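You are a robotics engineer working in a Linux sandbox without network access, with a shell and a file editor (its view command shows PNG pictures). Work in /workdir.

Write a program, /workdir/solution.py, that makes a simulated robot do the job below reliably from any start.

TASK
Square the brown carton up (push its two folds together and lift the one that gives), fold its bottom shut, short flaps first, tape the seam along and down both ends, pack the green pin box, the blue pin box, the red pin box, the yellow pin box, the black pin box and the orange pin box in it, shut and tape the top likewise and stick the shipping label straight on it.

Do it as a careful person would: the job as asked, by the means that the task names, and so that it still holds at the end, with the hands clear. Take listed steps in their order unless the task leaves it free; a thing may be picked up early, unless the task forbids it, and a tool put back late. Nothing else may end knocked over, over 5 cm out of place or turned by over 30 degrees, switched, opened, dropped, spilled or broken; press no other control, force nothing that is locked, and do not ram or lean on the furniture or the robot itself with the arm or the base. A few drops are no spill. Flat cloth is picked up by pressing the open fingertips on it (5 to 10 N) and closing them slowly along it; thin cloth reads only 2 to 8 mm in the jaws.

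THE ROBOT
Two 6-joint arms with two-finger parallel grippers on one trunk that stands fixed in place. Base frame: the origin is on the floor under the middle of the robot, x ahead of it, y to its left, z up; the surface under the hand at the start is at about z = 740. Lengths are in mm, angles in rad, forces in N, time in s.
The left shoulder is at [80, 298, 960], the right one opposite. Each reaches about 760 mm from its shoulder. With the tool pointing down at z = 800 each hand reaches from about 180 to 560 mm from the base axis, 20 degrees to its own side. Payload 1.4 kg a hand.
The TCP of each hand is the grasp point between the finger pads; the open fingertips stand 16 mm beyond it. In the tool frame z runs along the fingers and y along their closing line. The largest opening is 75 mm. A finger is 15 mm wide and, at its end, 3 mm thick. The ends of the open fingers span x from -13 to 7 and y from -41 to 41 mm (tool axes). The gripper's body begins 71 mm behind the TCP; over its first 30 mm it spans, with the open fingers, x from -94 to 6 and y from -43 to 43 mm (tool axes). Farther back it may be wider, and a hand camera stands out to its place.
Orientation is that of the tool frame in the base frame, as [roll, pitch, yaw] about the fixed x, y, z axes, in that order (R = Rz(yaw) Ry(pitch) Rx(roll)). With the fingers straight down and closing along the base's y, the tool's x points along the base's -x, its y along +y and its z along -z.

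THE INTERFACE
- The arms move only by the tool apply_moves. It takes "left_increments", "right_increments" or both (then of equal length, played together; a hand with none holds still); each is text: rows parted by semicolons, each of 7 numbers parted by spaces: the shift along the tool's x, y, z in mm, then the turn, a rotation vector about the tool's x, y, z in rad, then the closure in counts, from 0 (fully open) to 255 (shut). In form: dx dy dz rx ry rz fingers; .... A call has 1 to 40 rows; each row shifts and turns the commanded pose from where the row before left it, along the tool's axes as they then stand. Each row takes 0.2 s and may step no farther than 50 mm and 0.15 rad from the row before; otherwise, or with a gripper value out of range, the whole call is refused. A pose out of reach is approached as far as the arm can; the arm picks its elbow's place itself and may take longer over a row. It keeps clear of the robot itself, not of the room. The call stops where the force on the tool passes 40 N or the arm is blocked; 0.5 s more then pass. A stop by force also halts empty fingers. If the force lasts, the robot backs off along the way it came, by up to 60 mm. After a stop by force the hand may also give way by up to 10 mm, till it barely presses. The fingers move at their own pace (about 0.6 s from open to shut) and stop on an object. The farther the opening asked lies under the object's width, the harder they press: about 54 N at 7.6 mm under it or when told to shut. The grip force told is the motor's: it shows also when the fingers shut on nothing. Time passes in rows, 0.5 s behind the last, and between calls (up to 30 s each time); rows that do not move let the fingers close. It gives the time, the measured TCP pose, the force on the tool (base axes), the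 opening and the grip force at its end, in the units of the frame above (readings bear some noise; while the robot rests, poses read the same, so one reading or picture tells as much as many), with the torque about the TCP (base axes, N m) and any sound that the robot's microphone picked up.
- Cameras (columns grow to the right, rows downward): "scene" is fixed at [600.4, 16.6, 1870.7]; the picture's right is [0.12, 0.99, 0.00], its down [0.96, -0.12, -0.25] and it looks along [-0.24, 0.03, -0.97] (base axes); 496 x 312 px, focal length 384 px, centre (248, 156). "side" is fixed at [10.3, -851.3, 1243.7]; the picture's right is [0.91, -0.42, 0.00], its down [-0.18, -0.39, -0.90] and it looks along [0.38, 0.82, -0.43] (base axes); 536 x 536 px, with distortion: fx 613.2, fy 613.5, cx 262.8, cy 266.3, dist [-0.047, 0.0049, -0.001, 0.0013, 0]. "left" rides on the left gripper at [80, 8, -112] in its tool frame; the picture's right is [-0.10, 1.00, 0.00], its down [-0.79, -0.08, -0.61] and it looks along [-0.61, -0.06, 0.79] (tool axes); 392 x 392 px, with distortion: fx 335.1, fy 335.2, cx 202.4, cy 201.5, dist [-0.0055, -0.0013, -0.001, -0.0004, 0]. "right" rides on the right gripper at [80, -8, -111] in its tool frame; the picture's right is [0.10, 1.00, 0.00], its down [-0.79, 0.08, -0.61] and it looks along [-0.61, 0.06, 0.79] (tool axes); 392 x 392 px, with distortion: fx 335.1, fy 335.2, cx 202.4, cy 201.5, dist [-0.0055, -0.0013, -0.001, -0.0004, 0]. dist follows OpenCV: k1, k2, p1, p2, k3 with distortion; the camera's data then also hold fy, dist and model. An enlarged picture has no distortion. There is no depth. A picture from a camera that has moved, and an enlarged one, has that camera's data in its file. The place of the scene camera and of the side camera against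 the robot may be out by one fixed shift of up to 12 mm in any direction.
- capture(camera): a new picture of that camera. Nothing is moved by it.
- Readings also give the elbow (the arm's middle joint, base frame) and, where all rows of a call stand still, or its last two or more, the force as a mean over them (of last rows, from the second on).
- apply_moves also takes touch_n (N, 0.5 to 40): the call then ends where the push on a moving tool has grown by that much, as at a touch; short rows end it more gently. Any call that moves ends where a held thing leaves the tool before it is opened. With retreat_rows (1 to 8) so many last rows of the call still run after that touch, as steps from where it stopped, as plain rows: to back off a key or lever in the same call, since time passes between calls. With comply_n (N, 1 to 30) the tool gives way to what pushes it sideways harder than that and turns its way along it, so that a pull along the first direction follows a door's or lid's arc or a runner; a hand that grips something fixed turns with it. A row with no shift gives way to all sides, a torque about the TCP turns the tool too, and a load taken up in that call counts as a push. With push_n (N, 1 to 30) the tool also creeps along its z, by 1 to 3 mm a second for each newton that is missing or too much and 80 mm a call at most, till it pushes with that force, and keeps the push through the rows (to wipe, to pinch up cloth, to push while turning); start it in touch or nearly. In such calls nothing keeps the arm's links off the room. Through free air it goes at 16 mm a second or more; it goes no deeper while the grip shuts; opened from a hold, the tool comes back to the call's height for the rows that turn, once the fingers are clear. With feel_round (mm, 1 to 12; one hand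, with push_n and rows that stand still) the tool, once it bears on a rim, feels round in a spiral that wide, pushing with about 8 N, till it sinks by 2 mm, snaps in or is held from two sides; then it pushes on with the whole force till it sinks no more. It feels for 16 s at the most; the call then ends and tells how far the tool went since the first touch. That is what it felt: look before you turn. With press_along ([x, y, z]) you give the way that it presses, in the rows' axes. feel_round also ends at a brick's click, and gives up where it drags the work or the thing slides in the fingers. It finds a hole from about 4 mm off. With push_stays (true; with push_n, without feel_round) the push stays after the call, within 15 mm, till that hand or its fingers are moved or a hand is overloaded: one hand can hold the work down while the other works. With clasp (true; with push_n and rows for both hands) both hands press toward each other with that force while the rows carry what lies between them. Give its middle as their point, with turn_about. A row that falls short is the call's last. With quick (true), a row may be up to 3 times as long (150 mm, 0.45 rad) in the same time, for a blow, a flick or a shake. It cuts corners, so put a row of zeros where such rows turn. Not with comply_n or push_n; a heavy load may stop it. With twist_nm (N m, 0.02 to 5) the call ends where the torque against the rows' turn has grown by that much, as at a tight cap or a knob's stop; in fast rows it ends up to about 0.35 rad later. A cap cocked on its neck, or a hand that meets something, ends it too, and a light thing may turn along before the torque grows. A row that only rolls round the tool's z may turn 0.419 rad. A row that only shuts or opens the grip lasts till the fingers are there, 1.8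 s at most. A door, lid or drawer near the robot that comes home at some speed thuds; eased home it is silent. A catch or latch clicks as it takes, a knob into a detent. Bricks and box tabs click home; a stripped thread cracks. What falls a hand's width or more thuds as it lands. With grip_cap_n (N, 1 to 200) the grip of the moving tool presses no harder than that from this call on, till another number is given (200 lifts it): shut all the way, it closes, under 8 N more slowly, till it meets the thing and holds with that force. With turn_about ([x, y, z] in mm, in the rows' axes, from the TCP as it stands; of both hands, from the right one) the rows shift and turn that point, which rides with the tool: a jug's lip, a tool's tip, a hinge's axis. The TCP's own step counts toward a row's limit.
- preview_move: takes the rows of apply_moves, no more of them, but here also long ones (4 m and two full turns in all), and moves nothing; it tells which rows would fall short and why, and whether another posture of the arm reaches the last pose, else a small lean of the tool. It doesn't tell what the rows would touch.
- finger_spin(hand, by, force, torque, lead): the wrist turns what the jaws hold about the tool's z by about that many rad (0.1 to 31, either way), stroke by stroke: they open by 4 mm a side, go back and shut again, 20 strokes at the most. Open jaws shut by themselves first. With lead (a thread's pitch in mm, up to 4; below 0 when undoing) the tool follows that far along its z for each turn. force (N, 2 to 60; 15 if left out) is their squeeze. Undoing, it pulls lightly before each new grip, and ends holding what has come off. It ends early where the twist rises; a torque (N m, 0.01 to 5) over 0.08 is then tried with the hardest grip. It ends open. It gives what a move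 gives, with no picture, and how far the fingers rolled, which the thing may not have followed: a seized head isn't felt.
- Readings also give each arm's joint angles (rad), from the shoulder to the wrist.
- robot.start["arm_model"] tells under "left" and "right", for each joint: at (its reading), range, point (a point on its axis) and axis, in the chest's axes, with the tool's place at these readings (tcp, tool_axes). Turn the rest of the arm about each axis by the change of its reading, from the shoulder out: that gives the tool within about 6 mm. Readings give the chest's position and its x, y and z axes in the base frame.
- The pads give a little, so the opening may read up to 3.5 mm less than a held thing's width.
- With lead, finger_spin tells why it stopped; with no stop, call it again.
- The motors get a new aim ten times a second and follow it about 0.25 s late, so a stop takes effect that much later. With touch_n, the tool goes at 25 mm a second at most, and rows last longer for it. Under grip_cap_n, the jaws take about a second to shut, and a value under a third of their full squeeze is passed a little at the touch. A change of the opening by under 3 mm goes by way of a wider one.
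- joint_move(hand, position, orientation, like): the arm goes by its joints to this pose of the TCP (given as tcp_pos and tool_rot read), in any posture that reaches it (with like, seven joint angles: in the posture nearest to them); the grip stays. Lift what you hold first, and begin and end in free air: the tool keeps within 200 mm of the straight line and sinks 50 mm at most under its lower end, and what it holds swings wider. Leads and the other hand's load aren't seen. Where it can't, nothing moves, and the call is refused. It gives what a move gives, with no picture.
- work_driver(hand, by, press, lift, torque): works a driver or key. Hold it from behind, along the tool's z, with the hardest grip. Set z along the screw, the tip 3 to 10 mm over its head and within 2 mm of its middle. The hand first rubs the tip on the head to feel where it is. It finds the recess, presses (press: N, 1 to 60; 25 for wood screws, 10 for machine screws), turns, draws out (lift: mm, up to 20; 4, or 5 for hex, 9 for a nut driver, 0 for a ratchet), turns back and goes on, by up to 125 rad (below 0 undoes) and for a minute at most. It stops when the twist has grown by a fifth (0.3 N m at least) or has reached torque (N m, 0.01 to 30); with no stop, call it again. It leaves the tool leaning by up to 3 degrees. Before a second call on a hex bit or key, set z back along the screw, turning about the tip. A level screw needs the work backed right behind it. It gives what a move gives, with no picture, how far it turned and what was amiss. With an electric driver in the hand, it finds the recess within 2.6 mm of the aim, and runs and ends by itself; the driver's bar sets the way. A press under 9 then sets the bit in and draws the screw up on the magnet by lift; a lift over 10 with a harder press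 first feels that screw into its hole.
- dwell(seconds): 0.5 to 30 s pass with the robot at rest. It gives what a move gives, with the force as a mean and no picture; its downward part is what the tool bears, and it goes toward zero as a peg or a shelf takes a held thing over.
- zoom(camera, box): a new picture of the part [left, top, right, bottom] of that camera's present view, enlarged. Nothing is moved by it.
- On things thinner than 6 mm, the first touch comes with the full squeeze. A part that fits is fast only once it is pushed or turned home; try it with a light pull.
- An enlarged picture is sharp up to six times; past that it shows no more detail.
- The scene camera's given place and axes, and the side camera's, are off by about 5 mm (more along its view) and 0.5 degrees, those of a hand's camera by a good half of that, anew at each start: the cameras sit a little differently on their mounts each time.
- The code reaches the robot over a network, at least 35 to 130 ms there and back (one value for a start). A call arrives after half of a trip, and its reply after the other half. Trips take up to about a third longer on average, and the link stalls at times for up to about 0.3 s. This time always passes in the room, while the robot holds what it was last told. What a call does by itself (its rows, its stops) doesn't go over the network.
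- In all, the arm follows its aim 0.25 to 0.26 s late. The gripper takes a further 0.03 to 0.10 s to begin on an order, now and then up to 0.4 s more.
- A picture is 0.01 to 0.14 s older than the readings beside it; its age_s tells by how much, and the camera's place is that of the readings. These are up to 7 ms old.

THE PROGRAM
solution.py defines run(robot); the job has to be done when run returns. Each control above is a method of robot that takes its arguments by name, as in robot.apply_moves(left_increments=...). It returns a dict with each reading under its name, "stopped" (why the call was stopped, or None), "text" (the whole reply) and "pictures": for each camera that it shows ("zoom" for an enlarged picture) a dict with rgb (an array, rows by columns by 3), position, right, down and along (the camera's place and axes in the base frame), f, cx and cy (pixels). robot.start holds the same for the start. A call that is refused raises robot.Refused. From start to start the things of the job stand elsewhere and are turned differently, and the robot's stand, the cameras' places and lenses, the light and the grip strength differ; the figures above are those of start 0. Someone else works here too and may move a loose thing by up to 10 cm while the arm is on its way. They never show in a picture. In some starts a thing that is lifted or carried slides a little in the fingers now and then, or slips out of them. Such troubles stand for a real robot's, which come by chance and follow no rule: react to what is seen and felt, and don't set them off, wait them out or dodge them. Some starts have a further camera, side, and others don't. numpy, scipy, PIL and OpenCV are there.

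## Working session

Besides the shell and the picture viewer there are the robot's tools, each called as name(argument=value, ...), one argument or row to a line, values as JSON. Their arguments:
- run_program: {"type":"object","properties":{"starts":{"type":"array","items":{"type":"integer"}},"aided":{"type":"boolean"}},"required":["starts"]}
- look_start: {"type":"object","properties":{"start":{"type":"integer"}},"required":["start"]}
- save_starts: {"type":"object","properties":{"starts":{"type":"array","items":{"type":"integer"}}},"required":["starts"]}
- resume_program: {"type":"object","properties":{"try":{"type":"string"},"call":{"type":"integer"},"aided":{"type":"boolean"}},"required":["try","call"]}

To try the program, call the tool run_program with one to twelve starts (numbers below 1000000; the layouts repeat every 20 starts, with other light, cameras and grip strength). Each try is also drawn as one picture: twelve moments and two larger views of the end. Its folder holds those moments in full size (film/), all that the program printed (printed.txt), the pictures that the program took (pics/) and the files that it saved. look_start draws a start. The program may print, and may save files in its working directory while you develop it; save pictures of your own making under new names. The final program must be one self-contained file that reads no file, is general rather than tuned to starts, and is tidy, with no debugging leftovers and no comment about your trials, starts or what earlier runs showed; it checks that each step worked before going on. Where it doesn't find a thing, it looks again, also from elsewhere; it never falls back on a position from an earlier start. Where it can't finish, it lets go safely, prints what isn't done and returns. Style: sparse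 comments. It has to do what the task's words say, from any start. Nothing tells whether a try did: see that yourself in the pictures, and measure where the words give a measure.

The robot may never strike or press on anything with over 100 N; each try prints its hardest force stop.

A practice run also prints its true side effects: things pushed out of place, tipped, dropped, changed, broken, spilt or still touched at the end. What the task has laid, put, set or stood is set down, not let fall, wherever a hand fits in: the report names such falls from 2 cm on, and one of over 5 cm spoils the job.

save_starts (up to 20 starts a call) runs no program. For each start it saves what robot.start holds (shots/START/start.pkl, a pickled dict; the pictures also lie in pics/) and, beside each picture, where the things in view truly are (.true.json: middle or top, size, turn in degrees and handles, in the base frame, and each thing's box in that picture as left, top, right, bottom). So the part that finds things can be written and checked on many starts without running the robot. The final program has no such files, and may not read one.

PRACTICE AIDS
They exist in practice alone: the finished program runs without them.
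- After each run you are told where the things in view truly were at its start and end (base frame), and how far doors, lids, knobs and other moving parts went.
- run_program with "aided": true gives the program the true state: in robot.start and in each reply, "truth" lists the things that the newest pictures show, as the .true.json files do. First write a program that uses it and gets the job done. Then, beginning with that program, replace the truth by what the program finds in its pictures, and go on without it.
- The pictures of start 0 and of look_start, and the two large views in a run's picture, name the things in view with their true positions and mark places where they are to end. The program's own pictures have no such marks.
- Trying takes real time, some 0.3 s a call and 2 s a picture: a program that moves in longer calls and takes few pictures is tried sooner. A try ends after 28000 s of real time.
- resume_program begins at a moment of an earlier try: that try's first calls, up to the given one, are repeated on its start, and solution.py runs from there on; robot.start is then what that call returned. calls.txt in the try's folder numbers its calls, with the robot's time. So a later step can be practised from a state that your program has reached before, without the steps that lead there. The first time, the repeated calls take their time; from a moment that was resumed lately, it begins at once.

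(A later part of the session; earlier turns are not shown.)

```bash
cd /workdir; cat src/g_carton.py
```

```text
# Heights over the table: the long flaps' hinge when the carton stands on its open flaps, and when upright.
HINGE_INVERTED, HINGE_UPRIGHT = 177.0, 99.0


def top_edges(z):
    return oblong(-82, 82, -112, 112, z)


def rim_edges(z):
    return [(*edge, name) for edge, name in zip(top_edges(z), ("right", "left", "near", "far"))]


def tube_edges(angle):
    """The opened carton on its long wall, the short walls at this angle."""
    v, z = -160 * math.cos(rad(angle)), 160 * math.sin(rad(angle)) + 8
    return (oblong(-128, 128, v - 111, v + 111, z) + [(u, u, v - 110, v + 110, z) for u in (-48, 48)]
            + [(-128, 128, 112, 112, 5)] * (angle < 70))


def ajar_edges(hinge):
    """The long flaps lean in by any angle."""
    return top_edges(hinge) + [(u, u, -110, 110, hinge + 80 * math.cos(a), name) for a in rad(np.arange(0, 60, 3))
                               for name, u in (("far", 82 - 80 * math.sin(a)), ("near", 80 * math.sin(a) - 82))]


def creased_edges(angles):
    """Bottom up, each short flap folded in by one of these angles."""
    return (rim_edges(256)[2:] + top_edges(176)[:2]
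            + [(-78, 78, *[s * (111 - 80 * math.sin(a))] * 2, 176 + 80 * math.cos(a), name)
               for s, name in ((1, "left"), (-1, "right")) for a in rad(angles)])


SQUARED = tube_edges(80)
INVERTED_OPEN, INVERTED_SHUT = rim_edges(256), top_edges(HINGE_INVERTED + 3)
CREASED, HALF_CREASED = creased_edges((60, 75, 87, 98, 108)), creased_edges((5, 14, 23, 32, 42))
ON_ITS_SIDE = oblong(-118, 61, -112, 112, 165) + [(-38, -38, -110, 110, 165)]
UPRIGHT_OPEN, UPRIGHT_SHUT = rim_edges(179), top_edges(HINGE_UPRIGHT + 3)
# Until its short flaps are folded in, the standing tube may be out of square by this much.
SKEWS = rad(np.arange(-9, 28, 3))


class Carton(Gun):
    """self.carton lies on the table under the carton's middle, y along its length."""

    def set_carton(self, C, edges):
        *plan, height = bounds(edges)
        self.carton, self.blocks["carton"] = C, [block(C, *plan, 0, height)]

    def locate(self, *shapes, busy=None, least=0.25):
        """Finds the carton from its edges, first turned as it should be; returns the shape that fits best."""
        self.set_carton(self.carton, shapes[0])
        self.park(*(arm for arm in (self.L, self.R) if arm is not busy))
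        middle, fits = at(self.carton, 150 * Z), []
        looks = [(110, 9, None, 0.07), (125, 36, None, 0), (125, 36, self.R, 0), (125, 36, self.L, 0)]
        for reach, turn, eye, more in [(30, 9, None, 0), (60, 18, None, 0)] if busy else looks:
            view = self.view_from(eye, middle, 330) if eye else self.scene_view(middle, 235 + 2.5 * turn)
            if eye:
                self.park(eye)
            for shape in shapes:
                loose = shape is INVERTED_OPEN or shape is HALF_CREASED
                score, C, skew = fit_carton(view, shape, self.carton, reach, turn, SKEWS if loose else [0])
                fits.append((score - 0.06 * loose, C, skew, shape))
            score, C, skew, shape = max(fits, key=lambda fit: fit[0])
            self.note("locate", shapes.index(shape), [f[0] for f in fits], deg(skew), C, view, shape)
            if score > least + more:
                self.set_carton(C, shape)
                self.skew = skew
                return shape
        raise Failed("the carton was not found as it should stand")

    def look_for_flat(self, reach):
        self.park(self.L, self.R)
        score, self.carton = find_flat([self.scene_view(at(self.carton, [0, -80, 0]), 270 + reach / 2)], self.carton, reach)
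        self.note("flat", score, self.carton)
        self.blocks["carton"] = flat_blocks(self.carton)

    def slide_flat(self):
        """Draws the flat carton, with two fingertips pressed on it, to where both folds are free."""
        for slack in (6, 12, 20):
            self.look_for_flat(110)
            here, there = self.carton, self.squaring_spot(slack)
            if there is here:
                return

            def pressing(option, F, z=9.0):
                return F @ tip([option[1], -80, z], option[2] * X - Z, -X)

            option, _ = best_of(itertools.product((self.R, self.L), (0, 35), (0.2, 0.5, 0.8)), lambda o, floor: self.ease(
                o[0], [pressing(o, F, z) for F in (here, there) for z in (35, 70)], ("arm",), floor))
            arm = option[0]
            arm.fingers = 0
            self.travel({arm: pressing(option, here, 70)})
            self.move({arm: pressing(option, here, 25)})
            self.settle(arm)
            arm.push(-6 * Z)
            self.move({arm: pressing(option, here)}, step=6, rest=1)
            arm.push(3 * unit(there[:3, 3] - here[:3, 3] + 1e-3 * X) - 6 * Z)
            self.move({arm: pressing(option, there)}, step=6, turn=0.03, rest=2)
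            arm.push()
            self.move({arm: [pressing(option, there, z) for z in (9, 70)]}, step=20)
            self.carton = there
        self.look_for_flat(60)

    def square(self):
        angles = (80, 62, 54, 46, 38, 30, 22)
        tubes = [tube_edges(a) for a in angles]
        self.angle = 0

        def step(attempt):
            if self.angle:
                self.angle = angles[tubes.index(self.locate(*tubes, least=0.18))]
                self.to_left_fold()
            else:
                self.slide_flat()
                self.open_flat(*((38, 27), (44, 29), (33, 29), (38, 31))[attempt % 4])
            self.break_in()
            self.locate(SQUARED, least=0.22)

        self.persist(step, 7)

    def to_left_fold(self):
        L = self.L
        L.fingers = 255
        self.travel({L: self.at_left_fold(135, 70)})
        self.move({L: self.at_left_fold(126, 18)})
        self.settle(L)
        self.move({L: [self.at_left_fold(v, self.low) for v in (124, 114)]}, step=5)

    def at_left_fold(self, v, z, tilt=38):
        return self.carton @ tip([20, v, z], vec(0.1, -math.tan(rad(tilt)), -1), -X)

    def open_flat(self, tilt, force):
        """Pushes the folds together and lifts the right one; the left hand stays at its fold."""
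        L, R, F = self.L, self.R, self.carton
        v = F[:3, 1]

        def left(y, z):
            return self.at_left_fold(y, z, tilt)

        def right(y, z):
            return F @ tip([15, y, z], vec(0.3, -0.05, -1), -X)

        def arc(angle):
            a = rad(angle)
            return right(-110 - 162 * math.cos(a) - 3 * math.sin(a), max(160 * math.sin(a) - 8, 0))

        def squeeze(f, angle=0.0):
            a = rad(0.42 * angle)
            L.push(-v * f * math.cos(a))
            R.push(f * (v * math.cos(a) - Z * math.sin(a)), vec(0, 0, 10))

        L.fingers = R.fingers = 255
        self.travel({L: left(126, 70), R: right(-286, 70)})
        self.move({L: left(126, 18), R: right(-286, 18)})
        self.settle(L, R)
        self.move({L: left(126, -3), R: right(-286, -3)}, step=5, rest=2)
        self.low, lift = L.where(F)[2] - 3, R.where(F)[2] + 3
        self.move({L: [left(y, self.low + up) for y, up in ((126, 9), (116, 5.5), (104, 4.5))],
                   R: [right(y, lift + up) for y, up in ((-286, 2), (-276, 0), (-264, 0))]}, step=5, rest=1)
        ends = L.where(F)[1], R.where(F)[1]
        self.note("met", L.where(F), R.where(F), L.force, R.force)
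        need(abs(ends[0] - ends[1] - 381) < 8, "the fingers are not at the carton's folds")
        F = self.carton = shifted(F, (np.mean(ends) + 81) * v)
        for f in (6, 12, 17):
            squeeze(f)
            self.move({L: left(112, self.low), R: right(-272, lift)}, step=3, rest=1)
            span = np.linalg.norm(L.where(F) - R.where(F))
            need(span > 368, "a finger slipped over the carton's fold")
        self.note("squeezed", self.low, lift, L.where(F), R.where(F), L.force, R.force)
        squeeze(force)
        self.move({L: L.aim, R: [right(-271, lift + 16), right(-270, lift + 30), right(-263, lift + 55)]}, step=3.5)
        self.note("lifted", span - np.linalg.norm(L.where(F) - R.where(F)), L.where(F), R.where(F), L.force, R.force)
        if not self.gave_way(span):
            L.push()
            R.push()
            self.move({L: left(114, self.low), R: right(-274, lift + 8)}, step=8)
            self.move({L: left(128, 8), R: right(-288, lift + 8)})
            raise Failed("the flat carton did not open")
        self.angle = 28
        for angle, f in ((27, 15), (33, 10), (45, 5), (60, 4), (75, 4), (95, 4)):
            squeeze(f, angle)
            self.move({L: L.aim, R: arc(angle)}, step=9)
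        self.note("upright", L.where(F), R.where(F))
        shift = L.where(F)[1] - 110
        L.push()
        R.push()
        self.move({L: left(113 + shift, self.low), R: [arc(a) for a in range(90, 19, -10)]}, step=15)
        self.move({R: shifted(R.aim, 25 * (Z - v))})
        self.set_carton(shifted(F, (shift - 2) * v), tube_edges(30))

    def gave_way(self, span):
        return span - np.linalg.norm(self.L.where(self.carton) - self.R.where(self.carton)) > 4.5

    def break_in(self):
        """Takes the raised fold between the right fingers and bends the creases well past square."""
        L, R, F = self.L, self.R, self.carton
        v, corner, inner = F[:3, 1], vec(0, -22, 2), vec(0, 22, 14)

        def arc(angle, tilt, up=0.0, out=0.0):
            a = rad(angle)
            place = [15, -111 - 160 * math.cos(a) - 3 * math.sin(a) - out, 160 * math.sin(a) + 6 + up]
            return F @ pose(axes(vec(0.2, math.tan(rad(tilt)), -1), -X), place) @ pose(None, -corner)

        R.fingers = counts(44)
        self.travel({R: arc(self.angle, 30, 45, 25)})
        self.settle(R, tolerance=3, tries=1)
        self.move({R: arc(self.angle, 30, -12, 16)}, step=15)
        for angle, up in zip(np.linspace(self.angle, 80, 5), (-12, -7, -3, 0, 0)):
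            a, f = rad(0.42 * angle), np.interp(angle, [30, 80], [6, 2])
            L.push(-v * f * math.cos(a))
            R.push(f * (v * math.cos(a) - Z * math.sin(a)), corner)
            self.move({L: self.at_left_fold(112, self.low), R: arc(angle, 30, up)}, step=8)
        L.push()
        R.push(v - 8 * Z, inner)
        self.move({L: self.at_left_fold(114, self.low), R: arc(86, 22)}, step=4, rest=2)
        self.note("top", L.where(F), R.where(F, corner), R.force)
        self.move({L: [self.at_left_fold(130, 20), self.at_left_fold(175, 90), self.at_left_fold(300, 190, 20)]}, step=25)
        for angle, down in ((100, 8), (115, 6), (130, 3), (140, 1)):
            R.push(v * (angle < 120) - down * Z, inner)
            self.move({R: [arc(angle - less, 22) for less in (10, 5, 0)]}, step=11, rest=2 * (angle == 140))
            self.note("past", angle, R.where(F, corner) - at(inv(F) @ R.aim, corner), R.force)
        bottomed = R.where(F, corner)[2] - at(inv(F) @ R.aim, corner)[2] > 4
        R.push()
        self.move({R: [arc(a, 26, 4) for a in range(140, 69, -10)]}, step=15, rest=1)
        self.move({R: shifted(R.aim, 50 * Z - 40 * v)})
        self.carton = shifted(F, 12 * v)
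        need(bottomed, "the carton's fold slipped from the fingers")

    def carry(self, path, rigid):
        """Clasps the end walls between the fingertips, at the first frame of a path, and follows the path.

        Unless rigid, the hands may roll on their tips on the way."""
        arms, shares = (self.L, self.R), np.linspace(0, 1, len(path))

        def hand(arm, option, M, out=0.0, up=0.0):
            lean, pitch, roll = rad(option)
            R = ry(-pitch) @ axes(arm.side * Y * math.cos(lean) - Z * math.sin(lean), -X) @ rz(roll)
            return shifted(M @ tip([0, -arm.side * (113 + out), 0], R[:, 2], R[:, 0]), up * Z)

        def choose(arm, ends, frames, near):
            def worth(option, floor):
                poses = [hand(arm, option, M, *away) for M in ends for away in ((22,), (36, 30))]
                cost = abs(np.subtract(option, near)) @ [0.005, 0.003 * (not rigid), 0.005]
                return self.ease(arm, poses + [hand(arm, option, M) for M in frames], ("arm", "carton"), floor + cost) - cost

            leans, rolls = ((35, 27, 45, 55, 20), (0,)) if rigid else ((68, 60, 50), (0, -25, 25))
            option, ease = best_of(itertools.product(leans, range(-20, 91, 5), rolls), worth)
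            self.note("clasp", option, ease)
            return np.array(option)

        self.L.fingers = self.R.fingers = 255
        if rigid:
            first = last = {arm: choose(arm, [path[0], path[-1]], path, (35, 70, 0)) for arm in arms}
        else:
            first = {arm: choose(arm, path[:1], path[:1], (60, 35, 0)) for arm in arms}
            last = {arm: choose(arm, path[-1:], path[-1:], first[arm]) for arm in arms}

        def hands(k, *away):
            return {arm: hand(arm, first[arm] + shares[k] * (last[arm] - first[arm]), path[k], *away) for arm in arms}

        def press(k, f):
            for arm in arms:
                arm.push(path[k][:3, 1] * arm.side * f + 0.6 * Z * (rigid and f > 0))

        self.travel(hands(0, 36, 30))
        self.move(hands(0, 22))
        self.settle(*arms)
        press(0, 6)
        self.move(hands(0), step=5, rest=2)
        self.note("clasped", *(arm.where(path[0]) for arm in arms))
        if not self.clasping(path[0]):
            press(0, 0)
            self.move(hands(0, 22), step=7)
            raise Failed("the hands did not meet the carton's ends")
        for k in range(1, len(path)):
            press(k, 6)
            self.move(hands(k), step=14, turn=0.09, rest=2 * (k == len(path) - 1))
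            self.note("way", k, *(arm.where(path[k]) for arm in arms), *(path[k][:3, :3].T @ arm.force for arm in arms),
                      *(deg(path[k][:3, :3].T @ rotvec(arm.now[:3, :3] @ arm.aim[:3, :3].T)) for arm in arms))
        self.note("carried", *(arm.where(path[-1]) for arm in arms))
        press(-1, 0)
        self.move(hands(-1, 22), step=7)
        self.move(hands(-1, 36, 30))
        for arm in arms:
            arm.push()

    def clasping(self, M):
        left, right = self.L.where(M)[1], self.R.where(M)[1]
        return abs(left - right - 227) < 13 and abs(left + right) < 24

    def slide_to(self, goal, height):
        self.carry([blend(self.carton, goal, s) @ pose(None, [-15, 0, height]) for s in np.linspace(0, 1, 5)], False)
        self.carton = goal

    def turn_over(self, held_at, clear, rests_at):
        """A quarter turn about the length; the end that faced the robot comes on top. Heights are of the clasp."""
        start, spot = self.carton @ pose(None, held_at), self.middle_spot
        up = level(min(spot[0, 3], 340), spot[1, 3], TABLE + clear)
        end = shifted(spot, rests_at * Z) @ pose(ry(math.pi / 2))
        path = [start, shifted(start, 30 * Z), up] + [up @ pose(ry(rad(a))) for a in (30, 60, 90)]
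        self.carry(path + [shifted(end, 18 * Z), end], True)
        self.carton = spot

    def draw_to(self, goal, shape):
        """Slides the open carton over the table by one of its long flaps."""
< truncated lines 308-363 >
...          return [shifted(T @ pose(None, -back * Z), up * Z) for back, up in ((50, 15), (34, -7), (0, -7), (0, 0))]

        def way_up(option):
            return [pinching(option, tilted(*t), 6) for t in (
                (option[3] - 4, 12), (35,), (50,), (65,), (80,), (90,), (90, 2))]

        def worth(option, floor):
            arm, cost, poses = option[0], option[3] / 60 + abs(option[1]) / 600, way_in(option)
            ease = min(0.8, outside(placed(poses[2], HULL[HULL[:, 2] < -50]), self.blocks["carton"]) / 10)
            if ease > floor + cost:
                ease = min(ease, self.ease(arm, poses + way_up(option), ("arm", "carton"), floor + cost))
            return ease - cost

        self.L.fingers = self.R.fingers = 0
        option, ease = best_of(itertools.product(
            (self.R, self.L), (0, 30, -30, 60, -60), (30, 45, 20), (20, 25, 30, 35)), worth)
        arm, poses = option[0], way_in(option)
        self.note("clasp", arm.name, option[1:], ease)
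        self.travel({arm: poses[0]})
        self.settle(arm)
        self.move({arm: poses[1:]}, step=12)
        self.grip(arm, 0)
        self.note("drawing", arm.gap)
        need(self.holds(arm, 3, 2), "the fingers missed the flap")
        arm.push(Z)
        for k, T in enumerate(way_up(option)):
            self.move({arm: T}, step=14, turn=0.07)
            self.note("way", k, arm.gap, at(inv(T), arm.now[:3, 3]), arm.force)
        arm.push()
        self.move({arm: pinching(option, tilted(90, 0), 0)}, rest=2)
        self.note("carried", arm.gap)
        need(self.holds(arm, 3, 2), "the flap slipped from the fingers")
        self.grip(arm, 40)
        self.move({arm: shifted(arm.aim @ pose(None, -40 * Z), 30 * Z)})
        self.set_carton(spot, INVERTED_OPEN)

    def true_up(self):
        """Pinches both long flaps of the standing tube and slides its walls square."""
        arms, shares = (self.L, self.R), np.linspace(0, 1, 5)
        path = [(blend(self.carton, self.standing_spot, s), (1 - 1.05 * s) * self.skew) for s in shares]

        def pinching(arm, option, k, up=0.0):
            (u, (v, lean), pitch), (C, skew) = option, path[k]
            way = ry(-rad(pitch)) @ rx(arm.side * rad(lean))
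            return C @ tip(at(skewed(skew), [u, -arm.side * v, 234 + up]), way @ -Z, way @ Y * -arm.side)

        def choose(arm, u):
            def worth(option, floor):
                cost = abs(option[1][1] - 35) / 200 + option[2] / 40
                poses = [pinching(arm, option, *place) for place in ((0, 40), (0,), (-1,), (-1, 45))]
                return self.ease(arm, poses, ("arm", "carton"), floor + cost) - cost

            return best_of(itertools.product([u], ((70, 35), (85, 20), (55, 50), (35, 60)), (0, 7, 14)), worth)

        def hands(k, up=0.0):
            return {arm: pinching(arm, chosen[arm][0], k, up) for arm in arms}

        chosen, ease = best_of([{arm: choose(arm, arm.side * u) for arm in arms} for u in (81.5, -81.5)],
                               lambda pair, _: min(worth for _, worth in pair.values()))
        self.note("clasp", list(chosen.values()), ease)
        self.L.fingers = self.R.fingers = counts(44)
        self.travel(hands(0, 40))
        self.settle(*arms)
        self.move(hands(0), step=15)
        self.grip(arms, 0)
        self.note("drawing", self.L.gap, self.R.gap)
        need(all(self.holds(arm, 3, 2) for arm in arms), "the fingers missed a long flap")
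        self.move({arm: [hands(k)[arm] for k in range(len(path))] for arm in arms}, step=8, turn=0.05, rest=2)
        self.settle(*arms, tries=2)
        self.grip(arms, 44)
        self.move(hands(-1, 45))
        self.set_carton(self.standing_spot, INVERTED_OPEN)

    def stand_inverted(self):
        def step(attempt):
            if not attempt or self.locate(SQUARED, INVERTED_OPEN) is SQUARED:
                self.tip_up()
                self.locate(INVERTED_OPEN)

        self.persist(step)

    def stand_upright(self):
        """From where it stands on its open flaps, by two quarter turns."""
        def to_middle(_):
            self.locate(INVERTED_SHUT)
            self.slide_to(self.middle_spot, 150)

        def first_turn(attempt):
            if self.locate(INVERTED_SHUT, *[ON_ITS_SIDE][:attempt]) is INVERTED_SHUT:
                self.turn_over(118 * Z, 170, 81)
                self.locate(ON_ITS_SIDE)

        def second_turn(attempt):
            if not attempt or self.locate(ON_ITS_SIDE, UPRIGHT_OPEN) is ON_ITS_SIDE:
                self.turn_over(vec(-12, 0, 83), 145, 71)
                self.locate(UPRIGHT_OPEN)

        for step in (to_middle, first_turn, second_turn):
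            self.persist(step)

    def fold_bottom_shorts(self):
        def step(attempt):
            if attempt:
                self.locate(HALF_CREASED, CREASED)
            for _ in range(3):
                if abs(self.skew) > rad(3.5) or gap_between(self.carton, self.standing_spot)[0] > 40:
                    self.true_up()
                    self.locate(*[HALF_CREASED, CREASED] if attempt else [INVERTED_OPEN])
            self.crease_shorts()
            need(self.locate(CREASED, INVERTED_OPEN) is CREASED, "the short flaps do not stay down")

        self.persist(step)

    def crease_shorts(self):
        """Folds both short flaps right in and pinches their creases, so that they stay down."""
        arms = self.L, self.R
        M = shifted(self.carton, (HINGE_INVERTED - 4) * Z)

        def hand(arm, pitch, y, z):
            """y and z: the inner fingertip. The hands lean apart."""
            way = rx(arm.side * rad(np.interp(z, [-25, 10], [4, 9]))) @ ry(-rad(pitch))
            return M @ tip(vec(0.9 * pitch - 40, -arm.side * y, z) - 37.5 * arm.side * way[:, 1], way @ -Z, -X)

        pitches = {arm: best_of((8, 14, 20), lambda p, _: self.ease(
            arm, [hand(arm, p, y, z) for y, z in ((145, 62), (46, 35), (46, -25))], ("arm", "carton")))[0] for arm in arms}

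        def hands(*places):
            return {arm: [hand(arm, pitches[arm], *p) for p in places] for arm in arms}

        self.L.fingers = self.R.fingers = 0
        self.travel({arm: p[0] for arm, p in hands((145, 62)).items()})
        self.settle(*arms)
        self.move(hands((122, 62)), step=12)
        for a, b in ((0, 40), (40, 80)):
            for arm in arms:
                arm.push(M[:3, :3] @ rx(-arm.side * rad(b - 20)) @ (3 * arm.side * Y))
            self.move(hands(*[(110 + 7 * math.cos(t) - 62 * math.sin(t), 62 * math.cos(t) + 3 * math.sin(t))
                              for t in rad(np.linspace(a, b, 4))]), step=8)
            self.note("shorts", b)
        for arm in arms:
            arm.push(-3 * Z)
        self.move(hands((46, 3), (48, -25), (58, -26)), step=10, rest=2)
        self.grip(arms, 8)
        self.hold(*arms)
        self.note("creased", self.L.gap, self.R.gap)
        self.grip(arms, 75)
        for arm in arms:
            arm.push()
        self.move(hands((48, -25), (46, 30), (145, 45)))

    def on_far_flap(self, hinge, angle, lean, opening, radius, out, v, along=None):
        """The left hand, its outer finger on the far long flap; lean is the hand's own angle about the hinge."""
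        flap, hand = ry(-rad(angle)), ry(-rad(lean))
        place = vec(80, v, hinge) + flap @ vec(3 + out, 0, radius) - opening / 2 * hand[:, 0]
        return self.carton @ tip(place, -hand[:, 2] - (along or np.interp(v, [40, 85], [0.7, 0.45])) * Y, Y)

    def near_flap_hand(self, hinge, v):
        """Gives poses of the right hand on the near long flap, leaning so that it clears that flap and the robot."""
        R = self.R

        def hand(option, angle, radius, out=0.0, back=100):
            lean, along, roll = option
            place = vec(-80, v - back, hinge) + ry(rad(angle)) @ vec(-6 - out, 0, radius)
            way = vec(math.tan(rad(lean - angle / 9)), along, -1)
            return self.carton @ tip(place, way, -X) @ pose(rz(rad(roll)))

        def worth(option, floor):
            cost = abs(np.subtract(option, (55, 0.7, 0))) @ [0.004, 0.2, 0.002]
            poses = [hand(option, *p) for p in (
                (0, -8, 20, 45), (0, -15, 0, 45), (0, 20, 10, 70), (0, 66, 10, 95), (45, 63), (90, 60))]
            ease = self.ease(R, poses, ("arm", "carton"), floor + cost)
            if ease > floor + cost:
                flap = [block(self.carton, -83, -80, -110, 110, hinge, hinge + 80)]
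                balls = R.balls(R.ik(poses[1]))
                ease = min(ease, 0.5 + outside(balls[15:22], flap) / 10, between(balls, self.L.balls()) / 30)
            return ease - cost

        option, ease = best_of(itertools.product((55, 47, 40, 33), (0.7, 0.35, 1.1, 1.6), (0, -45, 45, -90, 90)), worth)
        self.note("clasp", option, ease)
        return lambda *place: hand(option, *place)

    def fold_far_flap(self, hinge, v, along):
        """Bends the far long flap in a pinch, which pushes the carton nowhere."""
        L = self.L
        L.fingers = counts(40)
        self.travel({L: self.on_far_flap(hinge, 0, 0, 3, 105, 0, v, along)})
        self.settle(L)
        self.move({L: self.on_far_flap(hinge, 0, 0, 3, 60, 0, v, along)}, step=15)
        self.grip(L, 0)
        self.note("pinch", L.gap)
        need(self.holds(L, 3, 2), "the fingers missed the far flap")
        L.push(-5 * Z)
        self.move({L: [self.on_far_flap(hinge, a, a, 3, 60, 0, v, along) for a in (10, 20, 30, 40, 58)]}, turn=0.09, rest=2)
        self.bent = 1
        self.note("far55")

    def shut_bottom(self):
        self.fold_far_flap(HINGE_INVERTED, 40, 0.7)
        self.shut_longs(HINGE_INVERTED, 40, True)

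    def shut_top(self):
        """The right fingers hold both short flaps down until the far long flap lies over them."""
        L, R, C = self.L, self.R, self.carton

        def on_short(arm, angle, radius, out=0.0, y=None):
            place = vec(-32 * arm.side, -110 * arm.side, HINGE_UPRIGHT - 4) + rx(-arm.side * rad(angle)) @ vec(
                0, -arm.side * (6 + out), radius)
            if arm is L:
                return C @ tip(place, vec(0, -1.2, -1), Y)
            return C @ tip([place[0], place[1] if y is None else y, place[2] - 3 * (angle >= 90)], vec(0.42, 0, -1), -X)

        def arcs(*angles, out=0.0):
            return {L: [on_short(L, a * 1.1, 58 - a / 12, out) for a in angles], R: [on_short(R, a, 68, out) for a in angles]}

        L.fingers = R.fingers = 255
        self.travel({arm: p[0] for arm, p in arcs(0, out=28).items()})
        self.settle(L, R)
        self.move(arcs(0, out=4), step=12)
        for a, b in ((0, 45), (45, 90)):
            for arm in (L, R):
                arm.push(C[:3, :3] @ rx(-arm.side * rad(b - 20)) @ (3 * arm.side * Y))
            self.move(arcs(*np.linspace(a, b, 4)), step=8)
        self.note("shorts", L.where(C), R.where(C))
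        for opening in (25, 50, 75):
            R.fingers = counts(opening)
            R.push(-3 * Z)
            self.move({R: on_short(R, 90, 68, 0, -42 + 0.56 * opening)}, step=7)
        self.settle(R, tolerance=3, tries=1)
        self.note("across", L.where(C), R.where(C))
        R.push(-6 * Z)
        L.push()
        self.move({L: [on_short(L, 90, 50, 12), shifted(on_short(L, 90, 30, 60), 30 * C[:3, 1])], R: R.aim})
        self.note("held", R.where(C))
        self.fold_far_flap(HINGE_UPRIGHT, 85, 1.1)
        R.push()
        self.move({R: [shifted(R.aim, C[:3, :3] @ vec(*d)) for d in ((-10, 0, 22), (-22, -50, 70), (-40, -90, 100))]})
        self.shut_longs(HINGE_UPRIGHT, 85, True)

    def shut_longs(self, hinge, v, pinched):
        """The far flap is bent already; the left hand ends holding both long flaps down."""
        L, R, C = self.L, self.R, self.carton[:3, :3]

        def far(angle, lean, opening, radius=60, out=0.0):
            return self.on_far_flap(hinge, angle, lean, opening, radius, out, v,
                                    np.interp(lean, [10, 58], [0.45, 1.1]) if v > 60 else 0.7)

        if not pinched:
            L.fingers = 255
            self.travel({L: far(15, 10, 0, 66, 20)})
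        near, R.fingers = self.near_flap_hand(hinge, v), 255
        self.travel({R: near(0, -8, 20, 45)})
        self.move({R: near(0, -15, -1, 45)}, step=8, rest=2)
        L.push(C @ vec(-2.5, 0, -7) * (1 if pinched else 0.5))
        R.push(C @ vec(2.5, 0, 0))
        if pinched:
            L.fingers = counts(36)
            self.move({L: [far(60, 52, 18), far(63, 40, 36), far(70, 25, 36)], R: R.aim}, turn=0.12, step=10, rest=1)
            L.fingers = counts(58)
        else:
            self.move({L: [far(a, 10, 0, 64, 3) for a in (15, 35, 55, 70)], R: R.aim}, step=10, rest=1)
        opening = 58 if pinched else 0
        L.push(-9 * Z)
        R.push()
        self.move({L: [far(80, 10, opening), far(90, -5, opening)], R: R.aim}, turn=0.12, step=10, rest=1)
        self.note("far80", L.where(self.carton))
        need(self.lies_at(L, hinge + 8, 13), "the far flap did not go down")
        L.fingers = 255
        L.push(-15 * Z)
        self.move({L: [far(90, -10, opening / 2, 56, 3), far(90, -15, 0, 54, 3)], R: R.aim}, turn=0.12, step=10, rest=3)
        self.note("far90", L.where(self.carton))
        need(self.lies_at(L, hinge + 4), "the far flap does not lie flat")
        self.move({R: [near(0, 20, 10, 70), near(0, 66, 10, 95)]})
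        for a, b, f in ((0, 30, 4), (30, 60, 5), (60, 90, 9)):
            force = ry(rad(b)) @ X * f
            R.push(C @ force)
            L.push(C @ vec(-0.7 * force[0], 0, -20 if b < 90 else -16))
            self.move({R: [near(t, 66 - t / 15) for t in np.linspace(a, b, 4)], L: L.aim}, step=8, rest=2)
        self.note("near90", L.where(self.carton), R.where(self.carton))
        need(self.lies_at(R, hinge + 2, 10), "the near flap does not lie flat")
        self.bent = 2
        L.fingers = counts(50)
        self.move({L: [far(90, lean, opening, 54, 3) for lean, opening in ((-14, 25), (-8, 50), (0, 50))]}, step=8, rest=2)
        R.push()
        self.move({R: shifted(R.aim, C @ vec(-70, -15, 35))})

    def press_longs(self, hinge):
        """Presses long flaps down that have been shut before."""
        L = self.L
        L.fingers = 0
        self.travel({L: self.on_far_flap(hinge, 90, 0, 75, 42.5, 75, 50)})
        self.settle(L)
        for f in (0, 6, 12, 17):
            L.push(-f * Z)
            self.move({L: self.on_far_flap(hinge, 90, 0, 75, 42.5, 0, 50)}, step=8, rest=1)
        self.note("pressed down", L.where(self.carton))
        need(self.lies_at(L, hinge + 4), "the long flaps do not lie flat")

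    def check_shut(self, hinge):
        self.note("shut", self.L.where(self.carton))
        need(self.lies_at(self.L, hinge + 4), "the long flaps do not lie flat")
        self.locate(top_edges(hinge + 3) + [(0, 0, -110, 110, hinge + 3)], busy=self.L, least=0.17)

    def lies_at(self, arm, height, tolerance=8.0):
        return abs(arm.where(self.carton)[2] - height) < tolerance
```

```bash
cd /workdir; cat src/h_tape.py src/i_pack.py src/z_run.py
```

```text
TAIL, END_LEAN = 52.0, 52.0
ON_WALL, ON_TOP, IN_AIR = vec(0.5, 0, 0.6), vec(0.5, 0.6, 0), vec(0.6, 0.6, 0.6)


class Taping(Carton):
    def gun_on(self, top, s, h, lean):
        """The tool with the gun's roller s along the seam and h over the top, the handle leaning forward."""
        lean = rad(lean)
        nose, back = -(Z * math.cos(lean) + Y * math.sin(lean)), Z * math.sin(lean) - Y * math.cos(lean)
        return self.carton @ pose(np.column_stack([nose, back, np.cross(nose, back)]), [0, s, top + h]) @ self.grasp

    def roll(self, s, h, lean, force=(0, 0), free=IN_AIR, **options):
        """Moves the roller, pressing along and up; what it lags by in the free directions is added to the next move."""
        R, C, roller = self.R, self.carton, inv(self.grasp)[:3, 3]
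        R.push(C[:3, :3] @ vec(0, *force), roller)
        self.move({R: shifted(self.gun_on(self.top, s, h, lean), C[:3, :3] @ self.lag)}, **{"step": 6, **options})
        place = R.where(C, roller) - self.top * Z
        self.lag = np.clip(self.lag + free * (vec(0, s, h) - place), -14, 14)
        self.note("roll", s, h, place, self.lag, self.heard.count("rip"))
        return place

    def pinning(self, poses):
        """Where the left fingertips can press on the far flap while the gun passes these poses."""
        L, R = self.L, self.R
        passing = np.vstack([R.balls(R.ik(T)) for T in poses])
        passing[np.arange(len(passing)) % (len(passing) // len(poses)) > 27, 3] -= 30

        def hand(option, up=0.0):
            v, inward, along, turn = option
            return self.carton @ tip([62, v, self.top + up], vec(-inward, -along, -1), rz(rad(turn)) @ Y)

        def worth(option, floor):
            value = min(1.0, min(L.margin(hand(option, up)) for up in (0, 30)) / 0.12)
            if value > floor:
                value = min(value, (between(L.balls(L.ik(hand(option))), passing) - 15) / 45)
            return min(value, self.ease(L, [hand(option, up) for up in (0, 34)], ("arm", "carton"), floor)) if value > floor else value

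        option, ease = best_of(itertools.product((20, -20, 55, -60, 90), (0.5, 0.8, 1.1, 1.5, 1.9), (0.4, 0.8, 0, 1.3, -0.3),
                                                 (0, 45, -45, -90, 90)), worth)
        self.note("clasp", option, ease)
        return hand(option), hand(option, 30)

    def pin(self):
        """The left hand makes way for the gun and holds the carton down by its far edge."""
        L = self.L
        L.push()
        self.move({L: shifted(L.aim, self.carton[:3, :3] @ vec(0, 15, 22))}, step=12)
        L.fingers = 255
        pin, over = self.pinning([self.gun_on(self.top, *e) for e in (
            (-55, 12, 14), (0, 12, 20), (50, 12, 32), (105, 12, END_LEAN), (128, 5, END_LEAN), (128, -TAIL, END_LEAN),
            (133, -TAIL, 36))])
        self.travel({L: over})
        self.move({L: pin}, step=10)
        L.push(-22 * Z)
        self.move({L: pin}, rest=2)

    def start_strip(self):
        """Feels for the top, then lays tape up the right end wall and onto the seam. Corners are passed unloaded."""
        R = self.R
        self.lag = np.zeros(3)
        R.push()
        self.travel({R: self.gun_on(self.top, -92, 45, 12)})
        self.move({R: self.gun_on(self.top, -92, 26, 12)})
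        self.settle(R)
        self.roll(-92, 12, 12, (0, -1.5), ON_TOP, step=4, rest=1)
        above = self.roll(-92, 12, 12, (0, -2), ON_TOP, rest=1)[2] - 11.5
        need(abs(above) < 12, "the roller did not meet the flaps")
        self.grasp = shifted(self.grasp, -above * X)
        for s, h in ((-100, 28), (-145, 20), (-145, -TAIL)):
            self.roll(s, h, 12, step=14, free=IN_AIR * (h < 0))
        self.heard = ""
        self.roll(-127, -TAIL, 12, free=ON_WALL)
        self.lag[1] = 0
        wall = self.roll(-125, -TAIL, 12, (6.5, 0), ON_WALL, rest=3)[1]
        self.carton = shifted(self.carton, (wall + 123.5) * self.carton[:3, 1])
        self.roll(-125, -38, 12, (6.5, 1.5), ON_WALL, step=4)
        self.heard = self.heard.replace("snap", "")
        for h in (-25, -13):
            self.roll(-125, h, 12, (6.5, 1.5), ON_WALL, step=4)
        self.note("wall")
        for s, h, force, free in ((-125, -13, (3, 0.7), ON_WALL), (-125, -13, (0.3, 0), ON_WALL), (-124, 6, (0, 0), ON_WALL),
                                  (-114, 15, (0, 0), IN_AIR), (-104, 15, (0, 0), IN_AIR)):
            self.roll(s, h, 12, force, free)
        self.lag[2] = 0
        self.roll(-104, 12, 12, (0, -2), ON_TOP)
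        self.roll(-104, 12, 12, (0, -6.5), ON_TOP, rest=2)
        for s in (-80, -55):
            self.roll(s, 12, 12, (1, -6.5), ON_TOP)
        need("snap" not in self.heard and self.heard.count("rip") > 2, "the tape did not take")

    def end_strip(self):
        """Runs on along the seam and down the left end wall, and tips the blade onto the tape."""
        for s, lean in ((-15, 18), (25, 26), (55, 38), (80, 50), (93, END_LEAN), (103, END_LEAN)):
            self.roll(s, 12, lean, (0.9, -6.5), ON_TOP, step=7)
        self.note("laid")
        for s, h, force, free in ((103, 12, (0.4, -3), ON_TOP), (103, 12, (0, -0.3), ON_TOP), (120, 12, (0, 0), ON_TOP),
                                  (130, 2, (0, 0), IN_AIR), (130, -10, (0, 0), IN_AIR)):
            self.roll(s, h, END_LEAN, force, free)
        self.lag[1] = 0
        self.roll(127, -10, END_LEAN, (-2, 0), ON_WALL)
        self.roll(127, -10, END_LEAN, (-6.5, 0), ON_WALL, rest=2)
        for h in (-26, -42):
            self.roll(127, h, END_LEAN, (-6.5, -1.3), ON_WALL, step=4)
        whole = "snap" not in self.heard and self.heard.count("rip") > 10
        self.heard = ""
        self.roll(127, -TAIL - 2, END_LEAN, (-6.5, -1.3), ON_WALL, step=4)
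        self.note("down")
        for lean in (42, 36, 30):
            if "snap" not in self.heard or lean == 42:
                self.roll(127, -TAIL, lean, (-4, 0), ON_WALL, turn=0.05, rest=2)
        whole &= "snap" in self.heard
        self.roll(138, -TAIL, 36)
        self.roll(150, -10, 22, step=14)
        self.roll(150, 60, 5, step=20)
        self.R.push()
        self.note("ended", whole)
        need(whole, "the tape did not come off in one piece")

    def tape(self, top):
        """The left hand is holding both long flaps down."""
        L, self.top = self.L, top
        self.take_gun([self.taping_grasp])
        self.start_strip()
        self.note("started")
        self.pin()
        self.end_strip()
        L.push()
        self.move({L: shifted(L.aim, 30 * Z)})
        self.park(L)

    def seal(self, hinge, v, shape, shut):
        """Shuts the flaps and tapes them; after a mishap it goes on from the flaps that are bent by then."""
        self.bent = 0

        def step(_):
            if not self.bent:
                self.draw_to(self.work_spot, shape)
                shut()
                self.check_shut(hinge)
            else:
                self.locate(ajar_edges(hinge))
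                if max(np.divide(gap_between(self.carton, self.work_spot), (22, rad(9)))) > 1:
                    self.slide_to(self.work_spot, hinge - 30)
                    self.locate(ajar_edges(hinge))
                if self.bent == 1:
                    self.shut_longs(hinge, v, False)
                    self.check_shut(hinge)
                else:
                    self.press_longs(hinge)
            self.tape(hinge + 3)

        self.persist(step, 7)
        self.put_gun_down()

    def seal_bottom(self):
        self.seal(HINGE_INVERTED, 40, CREASED, self.shut_bottom)

    def seal_top(self):
        self.seal(HINGE_UPRIGHT, 85, UPRIGHT_OPEN, self.shut_top)


BOX_WIDTH, BOX_WEIGHT = 43.0, 2.3
BOX_BALLS = np.array([[-18, 0, -15, 24], [18, 0, -15, 24]], float)
# The fingertips' way into the carton (along, height, the hand's lean): gripper and camera only just pass the rim.
ENTRY = [(-5, 213, 20), (5, 125, 5), (6, 80, 0)]
# A place in the carton: the grasp (lean, the box's middle from the fingers) and the rest of the way.
FAR = (18, -24), [(-13, 62, 0), (-24, 48, 8), (-39, 32, 18), (-41, 18, 18)]
NEAR = (4, 26), [(1, 60, 4), (1, 21, 4)]
UPPER = (0, 0), [(-12, 62, 0), (-9, 48, 0)]
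UPPER_FAR = (18, 24), [(-13, 66, 0), (-25, 60, 8), (-39, 57, 18), (-40, 48, 18)]
ROW = [[FAR], [NEAR], [UPPER, UPPER_FAR]]


def box_grasp(lean, offset, sideways=0.0):
    """The tool in the frame of a box's lid; the camera is toward that frame's x."""
    return tip([-offset, 0, -19], rx(rad(sideways)) @ ry(rad(lean)) @ -Z, X)


class Packing(Taping):
    def look_for_box(self, name):
        """From the scene camera, then with the left hand from above; updates every box that is seen."""
        middle = self.boxes[name][:3, 3] if name in self.boxes else vec(*self.on_table(-130, 330), TABLE + 30)
        self.park(self.L)
        for attempt in range(4):
            view = self.view_from(self.L, middle, 200 + 70 * attempt) if attempt else self.scene_view(middle, 200)
            found = find_boxes(view, middle, (150 + 40 * attempt,) * 2)
            for other, (_, box) in found.items():
                if other not in self.packed:
                    self.set_box(other, box)
            if name in found:
                return
        raise Failed(f"the {name} pin box was not found")

    def pick_ease(self, name, box, H, floor=-math.inf):
        T = box @ H
        return self.ease(self.L, [T, shifted(T, 50 * Z)], ("arm", "table", name), floor)

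    def pick_for(self, name, box, grasps):
        """The best of these grasps, and the box's frame turned to suit it."""
        self.L.fingers = counts(58)
        return best_of(itertools.product((box, box @ level(0, 0, 0, math.pi)), grasps),
                       lambda o, floor: self.pick_ease(name, *o, floor))

    def take_box(self, name, box, H):
        L, label = self.L, self.boxes[name] @ level(0, -6.5, 0)
        L.fingers = counts(60)
        self.travel({L: shifted(box @ H, 45 * Z)})
        self.settle(L)
        view = self.hand_view(L)
        score, seen = fit_edges([view], BOX_EDGES, label, 14, spread_of(8, 2), 0.8)
        self.note("boxseen", score, inv(label) @ seen, view)
        need(score > 0.4, f"the {name} pin box is not where it was")
        box = seen @ inv(label) @ box
        T = box @ H
        need(not self.move({L: [shifted(T, 28 * Z), T]}, step=15, touch_n=15), f"the hand met something over the {name} pin box")
        self.settle(L, tries=1)
        self.grip(L, 0)
        need(self.holds(L, BOX_WIDTH + 3, 6.5), f"the {name} pin box was missed")
        self.blocks.pop(name, None)
        self.carried = name, box, H
        L.held, L.loads["weight"] = placed(inv(H), BOX_BALLS), (BOX_WEIGHT * Z, inv(H)[:3, 3])
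        self.move({L: shifted(T, 50 * Z)}, step=20)
        self.note("gripped", name, L.gap)
        need(self.holds(L, BOX_WIDTH), f"the {name} pin box slipped from the fingers")

    def let_go_box(self):
        L = self.L
        L.loads, L.held, self.carried = {}, None, None
        self.move({L: L.aim}, rest=1)
        self.grip(L, 51)

    def withdraw(self, *arms):
        """A box that is still in the hand goes back where it was."""
        L = self.L
        if L in arms and self.carried and self.holds(L, BOX_WIDTH):
            self.rise(L, max(20, TABLE + 225 - L.now[2, 3]))
            succeeds(self.set_down, *self.carried)
        self.carried = None
        super().withdraw(*arms)

    def set_down(self, name, place, H):
        L, T = self.L, place @ H
        self.travel({L: shifted(T, 50 * Z)})
        self.move({L: shifted(T, 12 * Z)}, step=15)
        self.settle(L, tries=2)
        self.move({L: T}, step=5)
        self.let_go_box()
        self.set_box(name, place)
        self.move({L: shifted(T, 50 * Z)})

    def restage(self, name, grasps):
        """Moves a box to a free place on the table where one of these grasps can take it."""
        leans = [box_grasp(lean, offset, sideways) for sideways in (0, 12, -12, 22, -22) for offset in (0, 25, -25)
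                 for lean in (15, 0, 30, 45, -15)]
        (box, H), ease = self.pick_for(name, self.boxes[name], leans)
        others = self.things(("table", name)) + [block(self.packing_spot, -130, 130, -160, 160, 0, 200)]

        def worth(place, floor):
            value = min(1.0, (outside(placed(place, BOX_BALLS), others) - 10) / 25,
                        self.inside_table(place[None, :3, 3]) / 50)
            for G in (H, grasps[0]):
                if value > floor:
                    value = min(value, self.pick_ease(name, place, G, floor))
            return value

        spots = [self.on_table(x, y) for y in range(480, 200, -35) for x in range(-290, 60, 35)]
        place, room = best_of([level(x, y, TABLE + 30, math.atan2(300 - y, 60 - x) + rad(turn))
                               for turn in (0, 40, -40, 80, -80) for x, y in spots], worth)
        self.note("clasp", "restage", name, ease, room)
        self.take_box(name, box, H)
        self.set_down(name, place, H)

    def clear_work_spot(self):
        for name in list(self.boxes):
            zones = [block(self.packing_spot, -83, 83, -113, 113, 0, 200), block(self.middle_spot, -90, 90, -140, 140, 0, 200)]
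            if outside(placed(self.boxes[name], BOX_BALLS), zones) < 25:
                self.persist(lambda _: (self.look_for_box(name), self.restage(name, [box_grasp(*NEAR[0])])))

    def put_in(self, across, stations, tolerance):
        L = self.L
        way = [self.carton @ tip([across * np.interp(z, [80, 213], [1, 0.5]), v, z],
                                 ry(-across / 600) @ rx(-rad(lean)) @ -Z, Y) for v, z, lean in ENTRY + stations]
        self.travel({L: way[0]})
        self.settle(L)
        try:
            self.move({L: way[1:3]}, step=20)
            self.settle(L, tolerance=2.5, tries=1)
            self.move({L: way[3:]}, step=6, turn=0.05, touch_n=15)
            off = at(inv(self.carton) @ way[-1], TIP) - L.where(self.carton)
            self.note("put", off, L.force)
            need(abs(off).max() < tolerance, "the pin box does not go into its place")
            self.let_go_box()
        finally:
            above = [T for T in way if T[2, 3] > L.now[2, 3] + 4]
            succeeds(self.move, {L: above[::-1] or way[:1]}, 20)

    def pack_box(self, name, rows, attempt):
        """rows: the places that are still free in each row of the carton, the next one first."""
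        lower = max(map(len, rows.values())) > 1
        ready = [across for across, row in rows.items() if row and (len(row) > 1) == lower]
        if attempt:
            ready = [ready[attempt % len(ready)]]
        options = [(across, *way) for across in ready for way in rows[across][0]]
        grasps = [box_grasp(*o[1]) for o in options]
        for again in (False, True):
            self.look_for_box(name)
            (box, H), ease = self.pick_for(name, self.boxes[name], grasps)
            if ease > 0.15 or again:
                break
            self.restage(name, grasps)
        across, _, stations = next(o for o, G in zip(options, grasps) if G is H)
        self.locate(UPRIGHT_OPEN)
        self.take_box(name, box, H)
        self.put_in(across, stations, 11 + attempt)
        del rows[across][0]
        self.packed.append(name)

    def pack(self):
        self.draw_to(self.packing_spot, UPRIGHT_OPEN)
        rows = {across: list(ROW) for across in (30, -30)}
        for name in COLOURS:
            self.persist(lambda attempt: self.pack_box(name, rows, attempt), 6)


def run(robot):
    job = Labelling(robot)
    steps = [("look over the table", job.calibrate), ("lay the tape gun ready", job.park_gun),
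             ("make room for the carton", job.clear_work_spot), ("square the carton up", job.square),
             ("stand it bottom up", job.stand_inverted), ("fold the bottom's short flaps", job.fold_bottom_shorts),
             ("shut and tape the bottom", job.seal_bottom), ("stand the carton upright", job.stand_upright),
             ("pack the pin boxes", job.pack), ("shut and tape the top", job.seal_top),
             ("turn the carton for the label", job.ready_label), ("stick the label on", job.stick_label)]
    for k, (_, step) in enumerate(steps):
        try:
            step()
        except (Failed, robot.Refused) as trouble:
            print(f"Stopped: {trouble}. Not done: {'; '.join(name for name, _ in steps[k:])}.")
            job.withdraw(job.R, job.L)
            break
    try:
        job.return_gun()
    except (Failed, robot.Refused) as trouble:
        print(f"Stopped: {trouble}. Not done: put the tape gun back.")
    job.withdraw(job.R, job.L)
```

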